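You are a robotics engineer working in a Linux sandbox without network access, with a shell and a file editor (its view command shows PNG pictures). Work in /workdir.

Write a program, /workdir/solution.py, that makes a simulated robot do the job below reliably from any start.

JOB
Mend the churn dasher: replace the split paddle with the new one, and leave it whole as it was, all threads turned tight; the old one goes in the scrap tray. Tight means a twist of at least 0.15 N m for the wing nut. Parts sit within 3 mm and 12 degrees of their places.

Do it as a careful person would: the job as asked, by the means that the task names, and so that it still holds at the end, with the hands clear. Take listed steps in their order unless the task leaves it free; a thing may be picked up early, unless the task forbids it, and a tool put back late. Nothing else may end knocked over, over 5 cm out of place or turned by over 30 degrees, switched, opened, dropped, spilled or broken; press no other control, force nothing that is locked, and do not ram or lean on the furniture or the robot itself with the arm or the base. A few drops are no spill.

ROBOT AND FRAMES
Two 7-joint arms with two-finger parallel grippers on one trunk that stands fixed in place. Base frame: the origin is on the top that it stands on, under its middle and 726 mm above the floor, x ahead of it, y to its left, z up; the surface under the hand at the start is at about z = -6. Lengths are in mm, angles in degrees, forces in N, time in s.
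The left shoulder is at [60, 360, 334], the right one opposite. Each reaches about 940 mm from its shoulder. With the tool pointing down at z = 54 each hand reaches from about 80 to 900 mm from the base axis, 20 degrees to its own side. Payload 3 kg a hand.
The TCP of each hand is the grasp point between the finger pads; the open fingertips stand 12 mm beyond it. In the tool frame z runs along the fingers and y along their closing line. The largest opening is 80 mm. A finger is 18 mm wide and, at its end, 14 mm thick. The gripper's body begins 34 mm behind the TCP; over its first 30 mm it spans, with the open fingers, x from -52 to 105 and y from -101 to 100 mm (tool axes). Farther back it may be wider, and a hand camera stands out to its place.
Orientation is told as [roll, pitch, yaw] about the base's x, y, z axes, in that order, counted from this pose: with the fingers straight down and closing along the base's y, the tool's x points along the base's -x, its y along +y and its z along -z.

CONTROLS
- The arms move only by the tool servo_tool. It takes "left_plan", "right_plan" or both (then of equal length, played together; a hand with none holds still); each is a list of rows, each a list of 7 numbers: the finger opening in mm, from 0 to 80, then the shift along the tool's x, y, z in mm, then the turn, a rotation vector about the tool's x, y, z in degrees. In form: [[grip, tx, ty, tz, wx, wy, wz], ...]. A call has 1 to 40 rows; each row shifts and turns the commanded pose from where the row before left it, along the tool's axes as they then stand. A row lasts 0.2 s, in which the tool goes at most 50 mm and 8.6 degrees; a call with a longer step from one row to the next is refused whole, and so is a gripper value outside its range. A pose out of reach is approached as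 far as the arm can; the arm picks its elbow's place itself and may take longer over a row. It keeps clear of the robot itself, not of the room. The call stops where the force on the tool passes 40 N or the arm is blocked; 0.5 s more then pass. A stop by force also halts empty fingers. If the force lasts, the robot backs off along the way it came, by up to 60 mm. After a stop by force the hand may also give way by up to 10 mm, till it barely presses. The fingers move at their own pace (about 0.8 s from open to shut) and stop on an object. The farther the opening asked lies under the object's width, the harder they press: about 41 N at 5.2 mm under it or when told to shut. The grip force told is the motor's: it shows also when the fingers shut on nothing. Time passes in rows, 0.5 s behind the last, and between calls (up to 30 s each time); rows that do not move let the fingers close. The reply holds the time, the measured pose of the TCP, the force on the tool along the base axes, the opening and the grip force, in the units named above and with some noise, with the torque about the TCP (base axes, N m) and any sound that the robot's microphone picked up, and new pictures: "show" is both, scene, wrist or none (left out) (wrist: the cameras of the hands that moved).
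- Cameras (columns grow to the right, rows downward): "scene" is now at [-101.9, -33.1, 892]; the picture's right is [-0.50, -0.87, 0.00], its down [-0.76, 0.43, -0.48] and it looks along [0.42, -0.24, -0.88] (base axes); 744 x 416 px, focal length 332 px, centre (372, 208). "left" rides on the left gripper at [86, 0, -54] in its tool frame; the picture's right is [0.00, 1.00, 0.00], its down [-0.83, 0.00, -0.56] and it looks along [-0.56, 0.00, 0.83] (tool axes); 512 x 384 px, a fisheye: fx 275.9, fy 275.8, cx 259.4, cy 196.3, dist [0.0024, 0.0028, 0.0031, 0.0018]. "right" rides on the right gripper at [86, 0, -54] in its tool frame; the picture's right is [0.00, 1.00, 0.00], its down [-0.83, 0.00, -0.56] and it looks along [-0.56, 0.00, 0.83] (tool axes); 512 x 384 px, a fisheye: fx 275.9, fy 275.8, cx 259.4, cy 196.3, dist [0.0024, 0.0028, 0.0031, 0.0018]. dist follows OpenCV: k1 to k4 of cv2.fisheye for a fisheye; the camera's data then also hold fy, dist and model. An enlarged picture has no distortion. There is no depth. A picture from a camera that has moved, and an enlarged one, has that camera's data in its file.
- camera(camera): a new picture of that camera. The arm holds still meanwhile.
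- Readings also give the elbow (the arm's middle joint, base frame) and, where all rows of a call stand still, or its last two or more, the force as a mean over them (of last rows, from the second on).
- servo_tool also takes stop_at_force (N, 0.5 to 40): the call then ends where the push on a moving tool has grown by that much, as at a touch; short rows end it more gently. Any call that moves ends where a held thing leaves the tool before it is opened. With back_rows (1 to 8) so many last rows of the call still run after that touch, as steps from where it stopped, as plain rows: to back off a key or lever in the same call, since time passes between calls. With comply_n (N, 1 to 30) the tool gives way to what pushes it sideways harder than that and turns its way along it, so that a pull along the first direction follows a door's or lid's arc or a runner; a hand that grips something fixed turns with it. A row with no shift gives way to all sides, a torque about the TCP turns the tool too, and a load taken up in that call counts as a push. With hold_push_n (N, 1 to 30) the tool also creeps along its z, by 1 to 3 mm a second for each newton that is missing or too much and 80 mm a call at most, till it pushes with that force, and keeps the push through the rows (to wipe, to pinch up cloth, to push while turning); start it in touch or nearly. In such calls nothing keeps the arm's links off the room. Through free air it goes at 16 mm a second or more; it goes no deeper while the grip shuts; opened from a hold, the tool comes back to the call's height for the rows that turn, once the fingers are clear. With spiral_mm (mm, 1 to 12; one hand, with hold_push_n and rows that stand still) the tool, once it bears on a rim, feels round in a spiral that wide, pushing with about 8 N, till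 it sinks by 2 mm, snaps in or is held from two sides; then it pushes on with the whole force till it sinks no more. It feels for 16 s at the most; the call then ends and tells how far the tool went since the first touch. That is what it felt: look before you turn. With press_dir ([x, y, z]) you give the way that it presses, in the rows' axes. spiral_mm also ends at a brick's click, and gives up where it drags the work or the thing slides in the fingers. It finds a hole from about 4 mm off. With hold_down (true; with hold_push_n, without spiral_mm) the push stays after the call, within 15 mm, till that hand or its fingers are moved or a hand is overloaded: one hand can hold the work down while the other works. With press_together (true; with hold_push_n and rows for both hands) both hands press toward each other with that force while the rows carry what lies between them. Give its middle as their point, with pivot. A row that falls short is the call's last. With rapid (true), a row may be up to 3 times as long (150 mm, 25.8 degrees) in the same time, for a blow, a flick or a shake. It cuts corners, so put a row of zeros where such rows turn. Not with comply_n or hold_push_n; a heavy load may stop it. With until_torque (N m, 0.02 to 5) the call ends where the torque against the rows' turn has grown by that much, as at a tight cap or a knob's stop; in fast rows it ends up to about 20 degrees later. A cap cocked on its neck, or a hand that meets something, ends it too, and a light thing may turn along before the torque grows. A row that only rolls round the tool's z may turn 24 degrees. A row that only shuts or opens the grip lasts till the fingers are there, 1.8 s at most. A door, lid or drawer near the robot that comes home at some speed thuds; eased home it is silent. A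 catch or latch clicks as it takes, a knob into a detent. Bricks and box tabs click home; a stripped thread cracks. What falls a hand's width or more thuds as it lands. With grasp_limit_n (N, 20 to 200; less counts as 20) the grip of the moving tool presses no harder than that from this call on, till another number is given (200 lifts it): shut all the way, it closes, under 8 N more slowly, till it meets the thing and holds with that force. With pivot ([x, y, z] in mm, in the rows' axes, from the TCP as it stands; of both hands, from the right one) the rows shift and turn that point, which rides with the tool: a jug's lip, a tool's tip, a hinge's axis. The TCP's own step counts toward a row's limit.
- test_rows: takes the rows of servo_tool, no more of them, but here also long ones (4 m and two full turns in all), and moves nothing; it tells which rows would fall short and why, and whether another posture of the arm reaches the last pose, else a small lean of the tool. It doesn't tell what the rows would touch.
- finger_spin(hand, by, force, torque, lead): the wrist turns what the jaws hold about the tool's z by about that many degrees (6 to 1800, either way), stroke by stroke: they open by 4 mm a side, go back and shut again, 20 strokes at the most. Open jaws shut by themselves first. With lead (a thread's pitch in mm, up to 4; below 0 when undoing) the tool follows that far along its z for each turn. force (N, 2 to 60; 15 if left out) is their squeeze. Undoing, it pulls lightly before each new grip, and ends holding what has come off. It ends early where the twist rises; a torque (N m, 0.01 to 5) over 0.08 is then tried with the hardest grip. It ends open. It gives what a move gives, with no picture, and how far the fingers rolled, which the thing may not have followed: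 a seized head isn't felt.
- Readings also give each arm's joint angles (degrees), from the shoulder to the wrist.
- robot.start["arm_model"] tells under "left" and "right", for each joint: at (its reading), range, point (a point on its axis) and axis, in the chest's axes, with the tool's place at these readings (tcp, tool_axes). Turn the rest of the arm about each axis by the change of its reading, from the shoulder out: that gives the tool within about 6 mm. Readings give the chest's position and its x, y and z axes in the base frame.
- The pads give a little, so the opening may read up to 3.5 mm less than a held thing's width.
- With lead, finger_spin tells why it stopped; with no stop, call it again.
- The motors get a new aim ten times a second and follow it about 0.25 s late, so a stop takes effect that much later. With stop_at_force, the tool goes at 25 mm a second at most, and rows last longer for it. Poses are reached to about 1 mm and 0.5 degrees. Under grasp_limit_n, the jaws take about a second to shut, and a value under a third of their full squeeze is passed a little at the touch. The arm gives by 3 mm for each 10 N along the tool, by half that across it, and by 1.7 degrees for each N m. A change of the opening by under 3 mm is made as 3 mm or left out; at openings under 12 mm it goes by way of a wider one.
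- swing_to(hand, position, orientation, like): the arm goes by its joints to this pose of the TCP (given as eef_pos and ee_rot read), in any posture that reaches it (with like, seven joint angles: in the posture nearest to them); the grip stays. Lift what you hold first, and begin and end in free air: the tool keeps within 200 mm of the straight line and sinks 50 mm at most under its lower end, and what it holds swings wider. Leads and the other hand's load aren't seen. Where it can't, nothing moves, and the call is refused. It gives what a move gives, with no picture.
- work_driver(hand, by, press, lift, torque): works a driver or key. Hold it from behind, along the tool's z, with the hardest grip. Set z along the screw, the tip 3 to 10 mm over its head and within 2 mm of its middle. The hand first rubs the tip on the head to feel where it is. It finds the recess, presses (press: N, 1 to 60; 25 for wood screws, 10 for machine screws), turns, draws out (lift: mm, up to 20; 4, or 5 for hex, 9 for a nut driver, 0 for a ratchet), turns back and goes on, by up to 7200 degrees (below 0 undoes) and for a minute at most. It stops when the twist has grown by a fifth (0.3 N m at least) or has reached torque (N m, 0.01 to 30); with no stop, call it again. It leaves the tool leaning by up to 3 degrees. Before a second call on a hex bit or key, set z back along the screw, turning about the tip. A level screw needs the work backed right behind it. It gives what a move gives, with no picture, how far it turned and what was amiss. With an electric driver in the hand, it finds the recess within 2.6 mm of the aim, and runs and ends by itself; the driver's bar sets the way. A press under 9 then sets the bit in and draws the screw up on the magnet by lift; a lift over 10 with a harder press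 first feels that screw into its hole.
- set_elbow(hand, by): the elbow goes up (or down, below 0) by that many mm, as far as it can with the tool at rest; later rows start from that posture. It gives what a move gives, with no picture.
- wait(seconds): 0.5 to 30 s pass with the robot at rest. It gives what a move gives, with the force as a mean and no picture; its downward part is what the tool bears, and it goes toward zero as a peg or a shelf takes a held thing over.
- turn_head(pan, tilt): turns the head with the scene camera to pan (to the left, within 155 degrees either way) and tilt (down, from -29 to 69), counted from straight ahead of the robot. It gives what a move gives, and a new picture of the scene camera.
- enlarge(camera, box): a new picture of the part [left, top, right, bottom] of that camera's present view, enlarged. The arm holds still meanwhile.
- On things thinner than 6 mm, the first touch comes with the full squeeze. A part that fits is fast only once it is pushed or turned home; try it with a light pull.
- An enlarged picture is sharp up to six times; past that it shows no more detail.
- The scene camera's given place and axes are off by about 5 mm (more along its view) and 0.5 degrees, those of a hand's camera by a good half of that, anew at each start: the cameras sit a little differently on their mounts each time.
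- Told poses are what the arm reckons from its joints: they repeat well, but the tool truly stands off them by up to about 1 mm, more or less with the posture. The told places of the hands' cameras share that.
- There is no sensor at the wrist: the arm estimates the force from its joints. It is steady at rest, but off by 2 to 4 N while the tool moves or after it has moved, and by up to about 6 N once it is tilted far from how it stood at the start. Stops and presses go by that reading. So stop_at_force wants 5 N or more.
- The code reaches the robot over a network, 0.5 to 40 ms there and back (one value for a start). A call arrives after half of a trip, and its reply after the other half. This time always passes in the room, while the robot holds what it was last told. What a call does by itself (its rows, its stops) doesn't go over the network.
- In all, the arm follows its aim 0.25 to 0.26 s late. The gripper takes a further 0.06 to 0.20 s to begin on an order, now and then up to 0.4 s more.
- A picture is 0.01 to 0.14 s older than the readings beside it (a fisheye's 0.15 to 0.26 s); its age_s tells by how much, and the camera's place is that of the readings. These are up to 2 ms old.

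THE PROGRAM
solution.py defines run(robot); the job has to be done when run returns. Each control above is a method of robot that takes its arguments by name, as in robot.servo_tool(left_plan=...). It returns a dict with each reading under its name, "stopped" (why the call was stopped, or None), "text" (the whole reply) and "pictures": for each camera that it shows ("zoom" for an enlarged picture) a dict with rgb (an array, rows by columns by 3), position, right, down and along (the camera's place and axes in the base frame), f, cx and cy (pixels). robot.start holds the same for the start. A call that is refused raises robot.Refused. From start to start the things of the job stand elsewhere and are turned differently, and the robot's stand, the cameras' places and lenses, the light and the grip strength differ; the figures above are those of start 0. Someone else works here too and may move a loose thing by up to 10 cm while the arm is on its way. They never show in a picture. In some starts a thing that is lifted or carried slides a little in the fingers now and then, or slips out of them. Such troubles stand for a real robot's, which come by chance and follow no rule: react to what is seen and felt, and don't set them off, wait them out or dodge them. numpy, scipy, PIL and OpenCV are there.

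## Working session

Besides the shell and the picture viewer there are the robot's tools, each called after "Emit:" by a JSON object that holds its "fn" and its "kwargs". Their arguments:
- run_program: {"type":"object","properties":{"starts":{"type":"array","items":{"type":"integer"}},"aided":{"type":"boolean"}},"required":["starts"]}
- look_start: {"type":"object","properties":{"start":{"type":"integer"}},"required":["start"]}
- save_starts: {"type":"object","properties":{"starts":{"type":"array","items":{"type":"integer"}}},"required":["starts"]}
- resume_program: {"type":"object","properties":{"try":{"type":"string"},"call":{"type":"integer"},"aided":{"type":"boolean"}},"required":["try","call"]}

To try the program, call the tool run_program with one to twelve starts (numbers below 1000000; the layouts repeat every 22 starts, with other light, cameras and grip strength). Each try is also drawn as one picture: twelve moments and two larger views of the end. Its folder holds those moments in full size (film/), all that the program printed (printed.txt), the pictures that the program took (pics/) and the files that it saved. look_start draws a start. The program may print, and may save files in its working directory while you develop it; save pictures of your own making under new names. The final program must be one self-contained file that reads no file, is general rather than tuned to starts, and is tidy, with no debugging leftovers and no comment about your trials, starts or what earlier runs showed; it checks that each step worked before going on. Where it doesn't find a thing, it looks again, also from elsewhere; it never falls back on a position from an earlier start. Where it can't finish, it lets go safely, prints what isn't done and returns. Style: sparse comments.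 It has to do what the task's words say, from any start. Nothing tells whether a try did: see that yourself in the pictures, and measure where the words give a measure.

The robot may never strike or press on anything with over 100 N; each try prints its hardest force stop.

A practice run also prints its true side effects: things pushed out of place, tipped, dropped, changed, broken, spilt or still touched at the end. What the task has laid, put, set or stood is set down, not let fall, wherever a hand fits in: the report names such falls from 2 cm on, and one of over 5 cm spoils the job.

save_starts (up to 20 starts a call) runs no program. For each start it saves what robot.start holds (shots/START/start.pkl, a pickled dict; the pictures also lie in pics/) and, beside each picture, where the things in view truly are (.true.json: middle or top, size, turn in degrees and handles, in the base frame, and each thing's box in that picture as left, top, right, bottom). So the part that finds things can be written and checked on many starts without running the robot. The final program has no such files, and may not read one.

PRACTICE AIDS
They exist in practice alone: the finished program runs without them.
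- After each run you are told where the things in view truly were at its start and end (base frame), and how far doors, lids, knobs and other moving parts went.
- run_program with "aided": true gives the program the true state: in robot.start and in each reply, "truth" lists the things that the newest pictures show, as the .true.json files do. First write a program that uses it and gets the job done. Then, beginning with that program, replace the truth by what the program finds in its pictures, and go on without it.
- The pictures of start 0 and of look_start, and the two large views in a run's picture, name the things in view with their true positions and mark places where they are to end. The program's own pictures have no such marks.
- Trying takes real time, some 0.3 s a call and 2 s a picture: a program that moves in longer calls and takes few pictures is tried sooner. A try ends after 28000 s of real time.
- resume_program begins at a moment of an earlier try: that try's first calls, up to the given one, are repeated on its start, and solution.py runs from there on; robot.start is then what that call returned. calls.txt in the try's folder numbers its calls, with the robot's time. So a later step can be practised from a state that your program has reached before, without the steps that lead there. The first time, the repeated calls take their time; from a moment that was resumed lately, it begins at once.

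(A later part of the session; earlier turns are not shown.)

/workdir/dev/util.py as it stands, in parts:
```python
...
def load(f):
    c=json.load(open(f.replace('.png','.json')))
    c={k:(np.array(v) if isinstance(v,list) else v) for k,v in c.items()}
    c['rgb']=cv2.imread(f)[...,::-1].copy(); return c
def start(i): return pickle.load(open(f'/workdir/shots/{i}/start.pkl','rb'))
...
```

View /workdir/v/a.png

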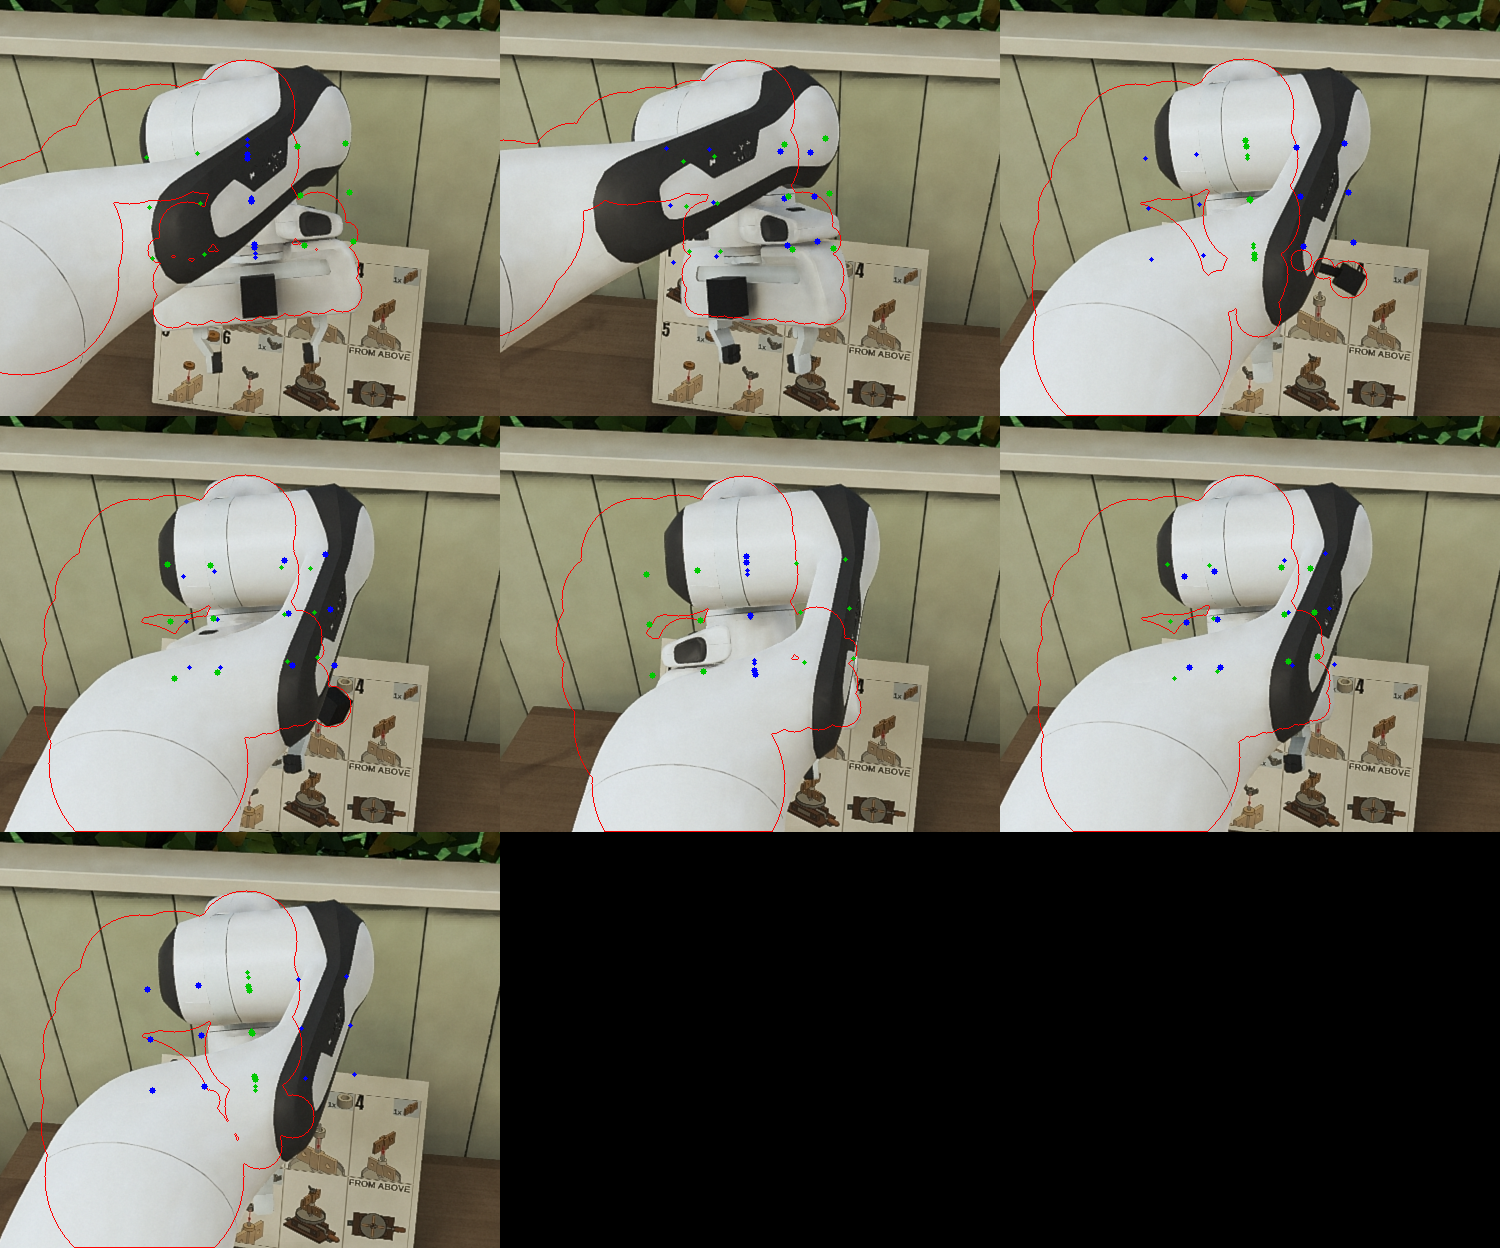

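```bash
cd /workdir; wc -l src/*.py; cat src/00_head.py src/10_kin.py src/15_solid.py; cat dev/t46.py dev/e27.py
```

```text
   82 src/00_head.py
  113 src/10_kin.py
   26 src/15_solid.py
   46 src/20_cam.py
  130 src/25_fit.py
   85 src/30_shapes.py
  111 src/35_spot.py
   93 src/40_things.py
  143 src/50_arm.py
  149 src/60_room.py
  267 src/70_bench.py
  117 src/80_plan.py
  398 src/90_job.py
 1760 total
"""Mend the churn dasher: strip the shaft, scrap the split paddle, rebuild with the new one."""
import warnings
from collections import namedtuple
from contextlib import contextmanager, suppress
from itertools import cycle, product

import cv2
import numpy as np
from scipy import ndimage
from scipy.spatial.transform import Rotation

X, Y, Z = np.eye(3)
DOWN = np.diag([-1.0, 1.0, -1.0])
REST = (24, -15, 0, 50, 0, 110, 0)  # joint angles that lift an arm out of the head camera's way
TIP = 182.5  # height of the shaft's tip over the table
PITCH = 1.0
GRIP = 30
TIGHT = 0.15
DRAG = 4  # degrees that the nut takes the upper paddle along as it comes tight
GOOD_FIT = 0.4
PANS = (0, 60, -60, 140, -140)


class Trouble(Exception):
    """The job cannot be finished."""


class Setback(Exception):
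    """A step went wrong and can be tried again after a fresh look."""

    def __init__(self, reason, dropped=None):
        super().__init__(reason)
        self.dropped = dropped


def turn(axis, degrees):
    return Rotation.from_rotvec(np.radians(degrees) * np.asarray(axis, float)).as_matrix()


def frame(p=(0, 0, 0), R=np.eye(3)):
    T = np.eye(4)
    T[:3, :3], T[:3, 3] = R, p
    return T


def inverse(T):
    return frame(-T[:3, :3].T @ T[:3, 3], T[:3, :3].T)


def apply(T, points):
    return np.asarray(points, float) @ T[:3, :3].T + T[:3, 3]


def shifted(T, by):
    return frame(T[:3, 3] + by, T[:3, :3])


def rotvec(R):
    return Rotation.from_matrix(R).as_rotvec(degrees=True)


def heading(v):
    return np.degrees(np.arctan2(v[1], v[0]))


def wrap(angle, period=360):
    return (angle + period / 2) % period - period / 2


def unit(v):
    return v / np.maximum(np.linalg.norm(v, axis=-1, keepdims=True), 1e-9)


def norm(v):
    return np.linalg.norm(v, axis=-1)


def aim(yaw, lean):
    """Tool axes with the camera toward the heading yaw, and the fingers leaning that way."""
    return turn(Z, yaw + 180) @ turn(Y, lean) @ DOWN


# Balls that cover each link: x, y, z, radius in the link's frame. The last link is the tool.
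LINK_BALLS = [
    [(0, -75, 0, 58), (0, -25, 0, 62), (0, -35, -65, 60), (0, 0, -130, 62), (0, 0, -180, 62)],
    [(0, 0, 25, 62), (0, 0, 75, 58), (0, -65, 35, 60), (0, -130, 0, 62), (0, -180, 0, 60)],
    [(0, 0, -100, 60), (25, 10, -55, 62), (82, 60, 0, 55), (82, 20, 0, 56)],
    [(0, 0, 20, 56), (0, 0, 60, 55), (-50, 45, 15, 62), (-82, 95, 0, 60)],
    [(0, 0, -235, 60), (0, 25, -190, 58), (0, 65, -145, 40), (0, 88, -100, 36), (0, 92, -55, 42),
     (0, 78, 0, 56), (0, 45, 0, 55)],
    [(0, 0, 5, 52), (45, 5, 0, 55), (88, 35, 0, 52), (88, -15, 0, 52)],
    [(0, 0, -135, 50), (0, 65, -125, 30), (0, -65, -125, 30), (0, -92, -108, 14), (0, 92, -108, 14)]
    + [(0, y, -76, r) for y, r in ((-78, 26), (-42, 29), (0, 34), (42, 29), (78, 26))]
    + [(0, y, -51, 21) for y in range(-84, 85, 24)]
    + [(-34, 0, -63, 23), (92, 0, -63, 20), (68, 0, -76, 12), (46, 0, -86, 12)],
]
LINKS = [(0, 0, 0), (0, 0, -90), (0, 316, 90), (82.5, 0, 90), (-82.5, 384, -90), (0, 0, 90), (88, 0, 90)]
SPARE = np.array([13, 10, 14, 13, 11, 8, 7])  # nearer to a joint's limit than this, a swing may end in another posture


def angle_about(axis, a, b):
    return np.degrees(np.arctan2((np.cross(a, b) * axis).sum(-1), (a * b).sum(-1)))


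class Kinematics:
    """Forward and closed-form inverse kinematics of one arm, in the joint angles that it reports."""

    def __init__(self, start, hand):
        model = start["arm_model"][hand]
        self.low, self.high = np.array(model["range"]).T
        self.shoulder = np.add(start["chest position"], model["point"][0])
        side = np.sign(model["axis"][0][2])
        self.sign = np.array([side, 1, side, -1, side, -1, side])
        self.offset = np.array([0, 0, 0, 0, 0, 180, 0])

    def frames(self, q):
        angles = np.radians(np.atleast_2d(q) * self.sign + self.offset)
        T, out = frame(self.shoulder), []
        for (a, d, twist), angle in zip(LINKS, angles.T):
            c, s = np.cos(angle), np.sin(angle)
            ct, st = np.cos(np.radians(twist)), np.sin(np.radians(twist))
            step = np.zeros((len(angle), 4, 4))
            step[:, :3, 0] = np.c_[c, s * ct, s * st]
            step[:, :3, 1] = np.c_[-s, c * ct, c * st]
            step[:, :3, 2] = 0, -st, ct
            step[:, :, 3] = a, -d * st, d * ct, 1
            T = T @ step
            out.append(T)
        out[-1] = T @ frame((0, 0, 207), np.diag([-1, -1, 1]))
        return out

    def postures(self, T, step=4.0):
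        """All joint sets that give the tool pose T, with the last joint sampled."""
        grid = np.meshgrid(np.arange(self.low[6], self.high[6], step), (1, -1), (1, -1))
        q7, wrist_flip, shoulder_flip = (g.reshape(-1, 1) for g in grid)
        a7 = np.radians(q7 * self.sign[6])
        z7 = T[:3, 2]
        x6 = -np.cos(a7) * T[:3, 0] + np.sin(a7) * T[:3, 1]
        z6 = np.cross(z7, x6)
        reach = T[:3, 3] - 207 * z7 - 88 * x6 - self.shoulder
        span = norm(reach)[:, None]
        u = reach / span
        upper, fore = np.hypot(316, 82.5), np.hypot(384, 82.5)
        with np.errstate(invalid="ignore", divide="ignore"):
            at_wrist = np.arccos((span**2 + fore**2 - upper**2) / (2 * span * fore)) + np.arctan2(82.5, 384)
            at_shoulder = np.arccos((span**2 + upper**2 - fore**2) / (2 * span * upper)) + np.arctan2(82.5, 316)
            flat = u - z6 * (u * z6).sum(1, keepdims=True)
            swing = wrist_flip * np.arccos(np.cos(at_wrist) / norm(flat)[:, None])
        z5 = np.cos(swing) * unit(flat) + np.sin(swing) * np.cross(z6, unit(flat))
        out = unit(u * np.cos(at_wrist) - z5)
        z3 = u * np.cos(at_shoulder) + out * np.sin(at_shoulder)
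        z4 = np.cross(u, out)
        z2 = shoulder_flip * unit(np.cross(Z, z3))
        angles = np.c_[angle_about(Z, Y, z2), angle_about(z2, Z, z3), angle_about(z3, z2, -z4),
                       angle_about(z4, z3, z5), angle_about(z5, z4, z6), angle_about(z6, -z5, z7), np.degrees(a7)]
        middle = (self.low + self.high) / 2
        q = middle + wrap((angles - self.offset) * self.sign - middle)
        return q[self.slack(q) > 5]

    def slack(self, q):
        return np.minimum(q - self.low, self.high - q).min(-1)

    def easy(self, q):
        return ((q > self.low + SPARE) & (q < self.high - SPARE)).all(-1)

    def follow(self, q, T):
        """Moves each posture in q to the nearby pose T by the least joint motion; also tells the miss."""
        q = np.array(q, float, ndmin=2)
        for _ in range(8):
            F = np.stack(self.frames(q), 1)
            tool = F[:, -1]
            twist = Rotation.from_matrix(T[:3, :3] @ tool[:, :3, :3].transpose(0, 2, 1)).as_rotvec()
            error = np.c_[(T[:3, 3] - tool[:, :3, 3]) / 300, twist]
            if np.abs(error).max() < 2e-3:
                break
            axes = F[:, :, :3, 2] * self.sign[:, None]
            J = np.concatenate([np.cross(axes, tool[:, None, :3, 3] - F[:, :, :3, 3]) / 300, axes], 2)
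            for _ in range(2):
                step = (J @ np.linalg.solve(J.transpose(0, 2, 1) @ J + 1e-3 * np.eye(6), error[..., None]))[..., 0]
                J[np.where(step > 0, q >= self.high, q <= self.low)] = 0
            step /= np.maximum(1, np.abs(step).max(1, keepdims=True) / 0.4)
            q = np.clip(q + np.degrees(step), self.low, self.high)
        return q, 300 * np.abs(error).max(1)

    def balls(self, q, extra=()):
        """Centres (postures x balls x 3), radii and link numbers; extra balls ride on the tool."""
        centres, radii, links = [], [], []
        for link, (F, balls) in enumerate(zip(self.frames(q), LINK_BALLS)):
            balls = np.array(balls + (list(extra) if link == 6 else []), float)
            centres.append(balls[:, :3] @ F[:, :3, :3].transpose(0, 2, 1) + F[:, None, :3, 3])
            radii.append(balls[:, 3])
            links += [link] * len(balls)
        return np.concatenate(centres, 1), np.concatenate(radii), np.array(links)


def block(x, y, z, T=np.eye(4), rounding=0.0):
    """A box given by its three ranges in the frame T; rounding rounds its upright edges."""
    ranges = np.array([x, y, z], float)
    return T @ frame(ranges.mean(1)), np.ptp(ranges, axis=1) / 2, rounding


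def drum(radius, z, T=np.eye(4)):
    return block((-radius, radius), (-radius, radius), z, T, radius)


def placed(T, solids):
    return [(T @ own, half, rounding) for own, half, rounding in solids]


def distance(points, solids):
    """Signed distance from each point to the nearest solid."""
    flat = np.asarray(points, np.float32).reshape(-1, 3).T
    least = np.full(flat.shape[1], 1e4, np.float32)
    for T, half, rounding in solids:
        back = inverse(T).astype(np.float32)
        x, y, z = np.abs(back[:3, :3] @ flat + back[:3, 3:]) - np.float32(half - (rounding, rounding, 0))[:, None]
        side = np.hypot(np.maximum(x, 0), np.maximum(y, 0)) + np.minimum(np.maximum(x, y), 0) - np.float32(rounding)
        least = np.minimum(least, np.hypot(np.maximum(side, 0), np.maximum(z, 0)) + np.minimum(np.maximum(side, z), 0))
    return least.reshape(np.shape(points)[:-1])


from util import *
src(globals())
kin=Kinematics(start(0),'left')
ims=[]
for q,T,pic in pickle.load(open(glob.glob('../runs/050*/wrist.pkl')[0],'rb')):
    v=View(pic); im=np.uint8(v.rgb[...,::-1]).copy(); mask=np.zeros(im.shape[:2],np.uint8)
    c,r,l=kin.balls(q)
    for cc,rr,ll in zip(c[0],r,l):
        if ll>=4:
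            u=v.pixels(cc[None])[0]; cv2.circle(mask,tuple(int(x) for x in u),int(rr*v.f[0]/norm(cc-v.eye)),255,-1)
    cv2.drawContours(im,cv2.findContours(mask,cv2.RETR_LIST,cv2.CHAIN_APPROX_NONE)[0],-1,(0,0,255),1)
    for z in (-100,-150,-200):
        for ax,col in ((X,(255,0,0)),(Y,(0,200,0))):
            for s in (-100,-50,50,100):
                u=v.pixels(apply(T,s*ax+z*Z)[None])[0]; cv2.circle(im,tuple(int(x) for x in u),3 if s>0 else 2,col,-1)
    ims.append(im[:,122:622])
while len(ims)%3: ims.append(ims[0]*0)
cv2.imwrite('../v/a.png',np.vstack([np.hstack(ims[i:i+3]) for i in range(0,len(ims),3)]))


def run(robot):
    import pickle
    b = Bench(robot)
    for arm in b.arms:
        for q in ((arm.q + arm.rest) / 2, arm.rest):
            arm.swing(q, b.space(arm, resting=False))
    arm = b.arms[0]
    v = View(robot.turn_head(pan=0., tilt=35)["pictures"]["scene"])
    out = []
    p = np.array([420., 60, 520])
    d = unit(p - v.eye)
    lean = -np.degrees(np.arcsin(-d[2]))
    for roll in (0, 45, 90, 135, 180, -45, -90):
        R = aim(heading(d), lean) @ turn(Z, roll)
        T = frame(p + 140 * R[:, 2], R)
        Q = arm.kin.postures(T)
        if not len(Q):
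            continue
        q = Q[(np.abs(Q - arm.q)[:, :6].max(1) - 3 * np.minimum(arm.kin.slack(Q), 15)).argmin()]
        try:
            arm.swing((q + arm.q) / 2, b.space(arm)); arm.swing(q, b.space(arm))
        except Setback as e:
            print(e); continue
        arm.settle()
        u = v.pixels(p[None])[0]
        pic = robot.enlarge(camera="scene", box=[int(u[0]-110), int(u[1]-110), int(u[0]+110), int(u[1]+110)])["pictures"]["zoom"]
        out.append((arm.q, arm.T, pic)); print(roll, R[:, 2] @ d)
    pickle.dump(out, open("wrist.pkl", "wb"))
```

```bash
cd /workdir; cat dev/util.py; cat src/20_cam.py src/50_arm.py src/60_room.py; python3 -c "
import pickle
s=pickle.load(open('shots/0/start.pkl','rb'))
for h in ('left','right'): print(h, s['arm_model'][h]['axis'], s['arm_model'][h]['range'])"
```

```text
import json,pickle,glob,os,sys,time
import numpy as np,cv2
sys.path.insert(0,'/workdir')
from mont import mont
def load(f):
    c=json.load(open(f.replace('.png','.json')))
    c={k:(np.array(v) if isinstance(v,list) else v) for k,v in c.items()}
    c['rgb']=cv2.imread(f)[...,::-1].copy(); return c
def start(i): return pickle.load(open(f'/workdir/shots/{i}/start.pkl','rb'))
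def truth(i):
    t=json.load(open(f'/workdir/shots/{i}/pics/000_scene.true.json'))['things']
    d={o['name']:o for o in t}; d['new']=t[0]; return d
def src(g):
    for f in sorted(glob.glob('/workdir/src/*.py')): exec(compile(open(f).read(),f,'exec'),g)
np.set_printoptions(suppress=True,linewidth=200)
def overlay(g,view,items,im=None):
    im=np.uint8(view.rgb[...,::-1]).copy() if im is None else im
    for it in items:
        shape,T=it[:2]
        p,_=shape.seen(view,T,it[2] if len(it)>2 else ())
        for u in view.pixels(g['apply'](T,p)): cv2.circle(im,tuple(int(round(x*8)) for x in u),7,(0,0,255),-1,cv2.LINE_AA,3)
    return im
def resid(g,view,shape,T,blockers=(),width=3):
    p,t=shape.seen(view,T,blockers); px=view.pixels(g['apply'](T,p)); n=g['unit'](view.pixels(g['apply'](T,p+.1*t))-px)[:,::-1]*(1,-1)
    _,c,e=g['edge_profiles'](view,px,n,3*width,.5); tr=c*np.exp(-.5*(e/width)**2)
    return p,px,n,tr.max(1),e[np.arange(len(p)),tr.argmax(1)]
def log(*a): print(*[np.round(x,2) if isinstance(x,(float,np.floating,np.ndarray)) else x for x in a])

def state(run,n,g):
    class U(pickle.Unpickler):
        def persistent_load(self,name): return eval(name,g)
    return U(open('/workdir/runs/%s/state%s.pkl'%(run,n),'rb')).load()
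class View:
    """A picture with its camera. fix corrects the camera's told place, in the camera's own frame."""

    def __init__(self, picture, fix=np.eye(4)):
        axes = np.array([picture["right"], picture["down"], picture["along"]], float).T
        self.T = frame(picture["position"], Rotation.from_matrix(axes).as_matrix()) @ fix
        self.rgb = np.ascontiguousarray(picture["rgb"], dtype=np.float32)
        self.f = np.array([picture["f"], picture.get("fy", picture["f"])])
        self.centre = np.array([picture["cx"], picture["cy"]]) - 0.5
        self.dist = picture.get("dist")
        self.size = np.array(self.rgb.shape[1::-1])

    @property
    def eye(self):
        return self.T[:3, 3]

    def bend(self, angle):
        return angle * np.polyval([*self.dist[::-1], 1], angle**2)

    def pixels(self, points):
        local = apply(inverse(self.T), points)
        if self.dist is None:
            return self.centre + self.f * local[..., :2] / np.maximum(local[..., 2:], 1)
        angle = np.arctan2(norm(local[..., :2]), local[..., 2])
        return self.centre + self.f * unit(local[..., :2]) * self.bend(angle)[..., None]

    def inside(self, pixels, border=1):
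        return ((pixels >= border) & (pixels <= self.size - 1 - border)).all(-1)

    def sample(self, pixels, image=None):
        pixels = np.clip(pixels, -9, 9999).astype(np.float32)
        return cv2.remap(self.rgb if image is None else image, pixels, None, cv2.INTER_LINEAR,
                         borderMode=cv2.BORDER_REPLICATE)

    def rays(self, pixels):
        flat = (np.asarray(pixels, float) - self.centre) / self.f
        angle = np.arctan(norm(flat))
        if self.dist is not None:
            angles = np.linspace(0, 1.5, 300)
            angle = np.interp(norm(flat), self.bend(angles), angles)
        local = np.concatenate([unit(flat) * np.sin(angle)[..., None], np.cos(angle)[..., None]], -1)
        return local @ self.T[:3, :3].T

    def on_level(self, pixels, z):
        rays = self.rays(pixels)
        return self.eye + rays * (z - self.eye[2]) / np.minimum(rays[..., 2:], -1e-3)


def row(step):
    return (*step[:3, 3], *rotvec(step[:3, :3]))


class Camera:
    def __init__(self, robot, name):
        self.robot, self.name, self.fix = robot, name, np.eye(4)
        self.lens = View(robot.start["pictures"][name])

    def view(self):
        return View(self.robot.camera(camera=self.name)["pictures"][self.name], self.fix)

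    def zoom(self, points, border):
        """An enlarged picture of the points, with so many mm around them."""
        pixels = self.lens.pixels(points)
        pad = border * self.lens.f[0] / norm(np.mean(points, 0) - self.lens.eye)
        side = min(np.ptp(pixels, axis=0).max() + 2 * pad, self.lens.size[1])
        corner = np.clip((pixels.min(0) + pixels.max(0) - side) / 2, 0, self.lens.size - side)
        box = [int(v) for v in (*corner, *(corner + side))]
        return View(self.robot.enlarge(camera=self.name, box=box)["pictures"]["zoom"], self.fix)


class Arm(Camera):
    """One arm with its gripper and hand camera. A held part is load, at the pose held in the tool's frame."""

    def __init__(self, robot, name):
        super().__init__(robot, name)
        self.kin = Kinematics(robot.start, name)
        self.mount = inverse(self.told_pose(robot.start)) @ self.lens.T
        self.rest, self.opening, self.load, self.held, self.calibrated = np.array(REST, float), 80, None, None, False
        self.read(robot.start)
        self.grasp, self.goal, self.shunned = None, self.q, []

    def told_pose(self, reply):
        R = Rotation.from_euler("xyz", reply[self.name + "_ee_rot"], degrees=True).as_matrix()
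        return frame(reply[self.name + "_eef_pos"], R @ DOWN)

    def read(self, reply):
        """Takes over the readings and tells why the call stopped, if it did."""
        self.T = self.told_pose(reply)
        self.lens.T = self.T @ self.mount
        self.q, self.force, self.moment, self.width = (
            np.array(reply[f"{self.name}_{key}"]) for key in ("joint angles", "force", "moment", "grip_width"))
        if self.load and self.width < 3:
            part, self.load = self.load, None
            part.lose(self.T)
            raise Setback(f"the {part.name} slipped out of the fingers", part)
        if "out of reach" in reply["text"]:
            raise Setback(f"the {self.name} arm fell short")
        return reply["stopped"]

    def rows(self, steps, **options):
        plan = [[float(v) for v in (self.opening, *step)] for step in steps]
        for first in range(0, len(plan), 40):
            stopped = self.read(self.robot.servo_tool(**{self.name + "_plan": plan[first:first + 40]}, **options))
            if stopped:
                return stopped

    def go(self, T, pace=25.0, **options):
        """Moves straight to the pose T, by pace mm a row."""
        step = inverse(self.T) @ T
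        shift, twist = step[:3, 3], rotvec(step[:3, :3])
        count = int(max(norm(shift) / pace, norm(twist) / 6)) + 1
        return self.rows([(*(turn(twist, -i / count) @ shift / count), *(twist / count)) for i in range(count)],
                         **options)

    def expect(self, T, stopped):
        if stopped or norm(self.T[:3, 3] - T[:3, 3]) > 25:
            raise Setback(f"the {self.name} arm was stopped on its way")

    def move(self, T):
        self.expect(T, self.go(T))

    def feel(self, T, pace=5.0, force=9):
        """Moves toward the pose T; true if something touched first."""
        return bool(self.go(T, pace, stop_at_force=force))

    def roll(self, angle, pace=23.0, **options):
        """Rolls the tool, which points down, anticlockwise as seen from above."""
        count = int(abs(angle) / pace) + 1
        return self.rows([(0, 0, 0, 0, 0, -angle / count)] * count, **options)

    def wind(self, pivot, angle, **options):
        """Turns the tool about an upright thread through the pivot."""
        count = int(abs(angle) / 8) + 1
        step = inverse(self.T) @ moved(self.T, pivot, np.r_[PITCH / 360 * Z, Z] * angle / count)
        return self.rows([row(step)] * count, **options)

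    def grip(self, opening, force=GRIP):
        self.opening = opening
        self.rows([np.zeros(6)], grasp_limit_n=force)

    def hold(self, part, grasp):
        self.load, self.grasp, self.held, part.pose = part, grasp, inverse(grasp.T), None

    def swing(self, q, space):
        """Goes to the posture q by the joints or, where that is refused, along the same line by the tool."""
        poses = self.kin.frames(np.linspace(self.q, q, int(np.abs(q - self.q).sum() / 3) + 2))[-1]
        with warnings.catch_warnings(action="ignore"):
            angles = Rotation.from_matrix(poses[-1, :3, :3] @ DOWN).as_euler("xyz", degrees=True)
        try:
            stopped = self.read(self.robot.swing_to(hand=self.name, position=poses[-1, :3, 3].tolist(),
                                                    orientation=angles.tolist(), like=q.tolist()))
        except self.robot.Refused:
            space.confirm(poses, self.width)
            stopped = self.rows([row(inverse(a) @ b) for a, b in zip(poses, poses[1:])])
        self.expect(poses[-1], stopped)

    def stray(self, q):
        """How far the arm's links are from where the posture q has them."""
        return norm(np.diff(self.kin.balls([self.q, q])[0], axis=0)).max()

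    def settle(self):
        self.read(self.robot.wait(seconds=0.5))

    def twist(self):
        """The torque on the tool about the upright, as the mean of several readings."""
        return np.mean([self.robot.wait(seconds=0.5)[self.name + "_moment"][2] for _ in range(5)])

    def view(self):
        self.settle()
        return super().view()

    def zoom(self, points, border):
        self.settle()
        return super().zoom(points, border)

    def calibrate(self):
        """Finds where the hand camera truly sits from its picture of the fingers."""
        self.grip(50)
        fingers = finger_shape(50)
        view = self.zoom(apply(self.T, fingers.points), 6)
        fingers = finger_shape(self.width)
        seen, score = fit(view, fingers, self.T, freedom(8 * np.eye(3), [unit(self.T[:3, 3] - view.eye)]))
        log("calibrate", self.name, score, seen[:3, 3] - self.T[:3, 3])
        if score > 0.55:
            self.fix, self.calibrated = inverse(view.T) @ self.T @ inverse(seen) @ view.T, True

    def blockers(self):
        load = placed(self.held, self.load.shape.solids) if self.load else []
        return placed(self.T, hand_solids(self.width) + load)


ROBOT_SOLIDS = [
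    drum(53, (-10, 50)), drum(36, (0, 92)), block((-95, 74), (-26, 26), (90, 108)),
    drum(22, (100, 125), frame(-65 * X)), drum(25, (0, 800), frame((-2, 0, 100), turn(Y, -11.2))),
    *[block((-100, 167), (y - 114, y + 114), (-10, 147)) for y in (360, -360)],
]
HEAD = block((-230, -70), (-80, 80), (820, 960))
WORK_MARGINS = np.array([0, 10, 25, 25, 18, 10, 10])
TRAVEL_MARGINS = np.array([0, 12, 35, 35, 30, 28, 22])
SWEEP = np.array([3, 3, 3, 2, 2, 1, 1])  # how much room a turn of each joint takes


def finger_balls(opening):
    tips = [(x, y, z, 4.5) for x in (4.5, -4.5) for y in (4.5, 10) for z in (7.5, -1)]
    return [(x, side * (opening / 2 + y), z, r) for side in (1, -1)
            for x, y, z, r in tips + [(0, 14, -12, 10), (0, 18, -26, 12)]]


def load_balls(part, held):
    return [(*point, 2) for point in apply(held, part.shape.points[::12])]


def ball_gaps(centres, radii, others, other_radii):
    """For each ball of each posture, the gap to the nearest of the other balls."""
    squares = (centres**2).sum(-1)[..., None] - 2 * centres @ others.swapaxes(-1, -2) + (others**2).sum(-1)[..., None, :]
    return (np.sqrt(np.maximum(squares, 0)) - other_radii).min(-1) - radii


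def squeeze_cost(room):
    """The price of having so little room beyond a margin, or of cutting into it."""
    return 20 / (np.maximum(room, 0) + 10) + (room < 0) * (3 - room / 3)


class Space:
    """What one arm has to keep clear of, and the ways that it can take."""

    def __init__(self, arm, solids, other_balls):
        self.arm, self.kin, self.solids, self.other_balls = arm, arm.kin, [*solids, *ROBOT_SOLIDS, HEAD], other_balls

    def gaps(self, centres, radii, berth=0):
        return np.minimum(distance(centres, self.solids) - radii, ball_gaps(centres, radii + berth, *self.other_balls))

    def clearance(self, q, extra=(), last_link=6):
        """The gap around each ball of each posture, and the balls' links."""
        centres, radii, links = self.kin.balls(q, extra)
        keep, base = (links > 0) & (links <= last_link), links <= 1
        own = ball_gaps(centres[:, keep], radii[keep], centres[:, base], radii[base]) + 999 * (links[keep] < 5)
        return np.minimum(self.gaps(centres[:, keep], radii[keep]), own), links[keep]

    def room(self, q, last_link=5):
        gaps, links = self.clearance(q, (), last_link)
        return (gaps - WORK_MARGINS[links] - 99 * (gaps < 0)).min(1)

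    def hand_cost(self, poses, opening, leeway):
        """The price of having the hand at these poses, or None if it does not fit."""
        balls = np.array(LINK_BALLS[-1] + finger_balls(opening), float)
        gaps = self.gaps(np.array([apply(T, balls[:, :3]) for T in poses]), balls[:, 3], 15).min(0) + leeway
        body, fingers = (part.min() for part in np.split(gaps, [len(LINK_BALLS[-1])]))
        return squeeze_cost(2.2 * (body - 3)) if body > -1.5 and fingers > 0.5 else None

    def postures(self, poses, opening, first=None, leeway=0):
        """The postures at the first pose from which the arm can follow the others, with their costs."""
        base = self.hand_cost(poses, opening, leeway)
        if base is None:
            return np.zeros((0, 7)), np.zeros(0)
        q = first = self.kin.postures(poses[0]) if first is None else first
        cost = np.zeros(len(q))
        for T in poses:
            if len(q):
                before, (q, miss) = q, self.kin.follow(q, T)
                room, slack = self.room(q) + 2 * leeway, self.kin.slack(q)
                good = (miss < 1) & (room > -16)
                strain = squeeze_cost(room) + 24 / (slack + 3) + (np.abs(q - before)[:, :6].max(1) / 25) ** 2
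                first, q, cost = first[good], q[good], np.maximum(cost, base + strain)[good]
        return first, cost + 3 * ~self.kin.easy(first)

    def confirm(self, poses, opening):
        """Makes sure that the arm, as it stands now, can follow the poses."""
        if not len(self.postures(poses, opening, self.arm.q[None], 2.5)[0]):
            raise Setback(f"the {self.arm.name} arm has no room to go on from here")


class Route:
    """A way between two postures in straight, clear swings. Near its ends it may be as tight as they are."""

    def __init__(self, space, start, goal, extra):
        self.space, self.kin, self.ends, self.extra = space, space.kin, np.array([start, goal]), extra
        at_ends, links = space.clearance(self.ends, extra)
        self.least, self.margins = np.minimum(at_ends * 0.6, at_ends - 1), TRAVEL_MARGINS[links]

    def free_share(self, a, b):
        q = np.linspace(a, b, int(np.abs(b - a).max() / 1.5) + 2)
        away = np.abs(q[:, None] - self.ends).max(2, keepdims=True)
        needed = np.minimum(self.margins, (self.least + np.maximum(away - 8, 0)).min(1))
        free = len(q)
        for stride in (7, 1):
            some = slice(0, free + 1, stride)
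            blocked = (self.space.clearance(q[some], self.extra)[0] < needed[some]).any(1)
            if blocked.any():
                free = blocked.argmax() * stride
        return free / len(q)

    def clear(self, a, b):
        return self.free_share(a, b) == 1

    def plain(self):
        """The straight swing, or one between the lifted ends, if that is clear."""
        if self.clear(*self.ends):
            return list(self.ends)
        tools = self.kin.frames(self.ends)[-1]
        for top in tools[:, 2, 3].max() + np.array([0, 50, 120, 220]):
            vias = [self.kin.follow(q, shifted(T, (top - T[2, 3]) * Z))[0][0] for q, T in zip(self.ends, tools)]
            path = [self.ends[0], *vias, self.ends[1]]
            if self.kin.easy(np.array(vias)).all() and all(map(self.clear, path, path[1:])):
                return path

    def explore(self):
        """Grows a tree of swings from each end until the two meet."""
        def grow(tree, toward):
            branch = min(tree, key=lambda branch: np.abs(branch[-1] - toward) @ SWEEP)
            share = self.free_share(branch[-1], toward)
            step = (toward - branch[-1]) * (1 if share == 1 else 0.7 * share)
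            if share == 1 or np.abs(step).max() > 6:
                tree.append(branch + [branch[-1] + step])
            return share == 1

        rng = np.random.default_rng(len(self.space.arm.shunned))
        trees = [[[q]] for q in self.ends]
        for attempt in range(900):
            one, other = trees[attempt % 2], trees[1 - attempt % 2]
            q = rng.normal(one[rng.integers(len(one))][-1], min(20 + attempt / 5, 50))
            q = np.clip(q, self.kin.low + SPARE, self.kin.high - SPARE)
            if self.kin.frames(q)[-1][0, 2, 3] > 200:
                grow(one, q)
                if grow(other, one[-1][-1]):
                    return trees[0][-1] + trees[1][-1][-2::-1]
            self.margins = self.margins * 0.9993
        raise Setback(f"the {self.space.arm.name} arm finds no clear way")

    def postures(self):
        path = self.plain() or self.explore()
        for _ in range(4):
            points = [a + share * (b - a) for a, b in zip(path, path[1:]) for share in (0, 0.4, 0.7)] + path[-1:]
            here, path = len(points) - 1, points[-1:]
            while here:
                here = next((i for i in range(here) if self.clear(points[here], points[i])), here - 1)
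                path.append(points[here])
        return [q for a, b in zip(path, path[1:]) for q in np.linspace(a, b, int(np.abs(b - a)[:6].max() / 45) + 2)[1:]]
left [[0.0, 0.0, -1.0], [0.6449, 0.7643, 0.0], [-0.0728, 0.0614, -0.9955], [0.7043, 0.7098, -0.0077], [-0.6902, 0.6873, 0.2262], [0.7055, 0.7087, -0.0008], [0.0011, 0.0001, 1.0]] [[-164.0, 164.0], [-99.0, 99.0], [-164.0, 164.0], [6.0, 174.0], [-164.0, 164.0], [-33.0, 179.0], [-209.0, 119.0]]
right [[0.0, 0.0, 1.0], [0.385, 0.9229, 0.0], [-0.6507, 0.2714, 0.7092], [0.4111, 0.9112, 0.0284], [0.8841, -0.3908, -0.2562], [0.4044, 0.9146, 0.0001], [0.0007, -0.0002, -1.0]] [[-164.0, 164.0], [-99.0, 99.0], [-164.0, 164.0], [6.0, 174.0], [-164.0, 164.0], [-33.0, 179.0], [-209.0, 119.0]]
```

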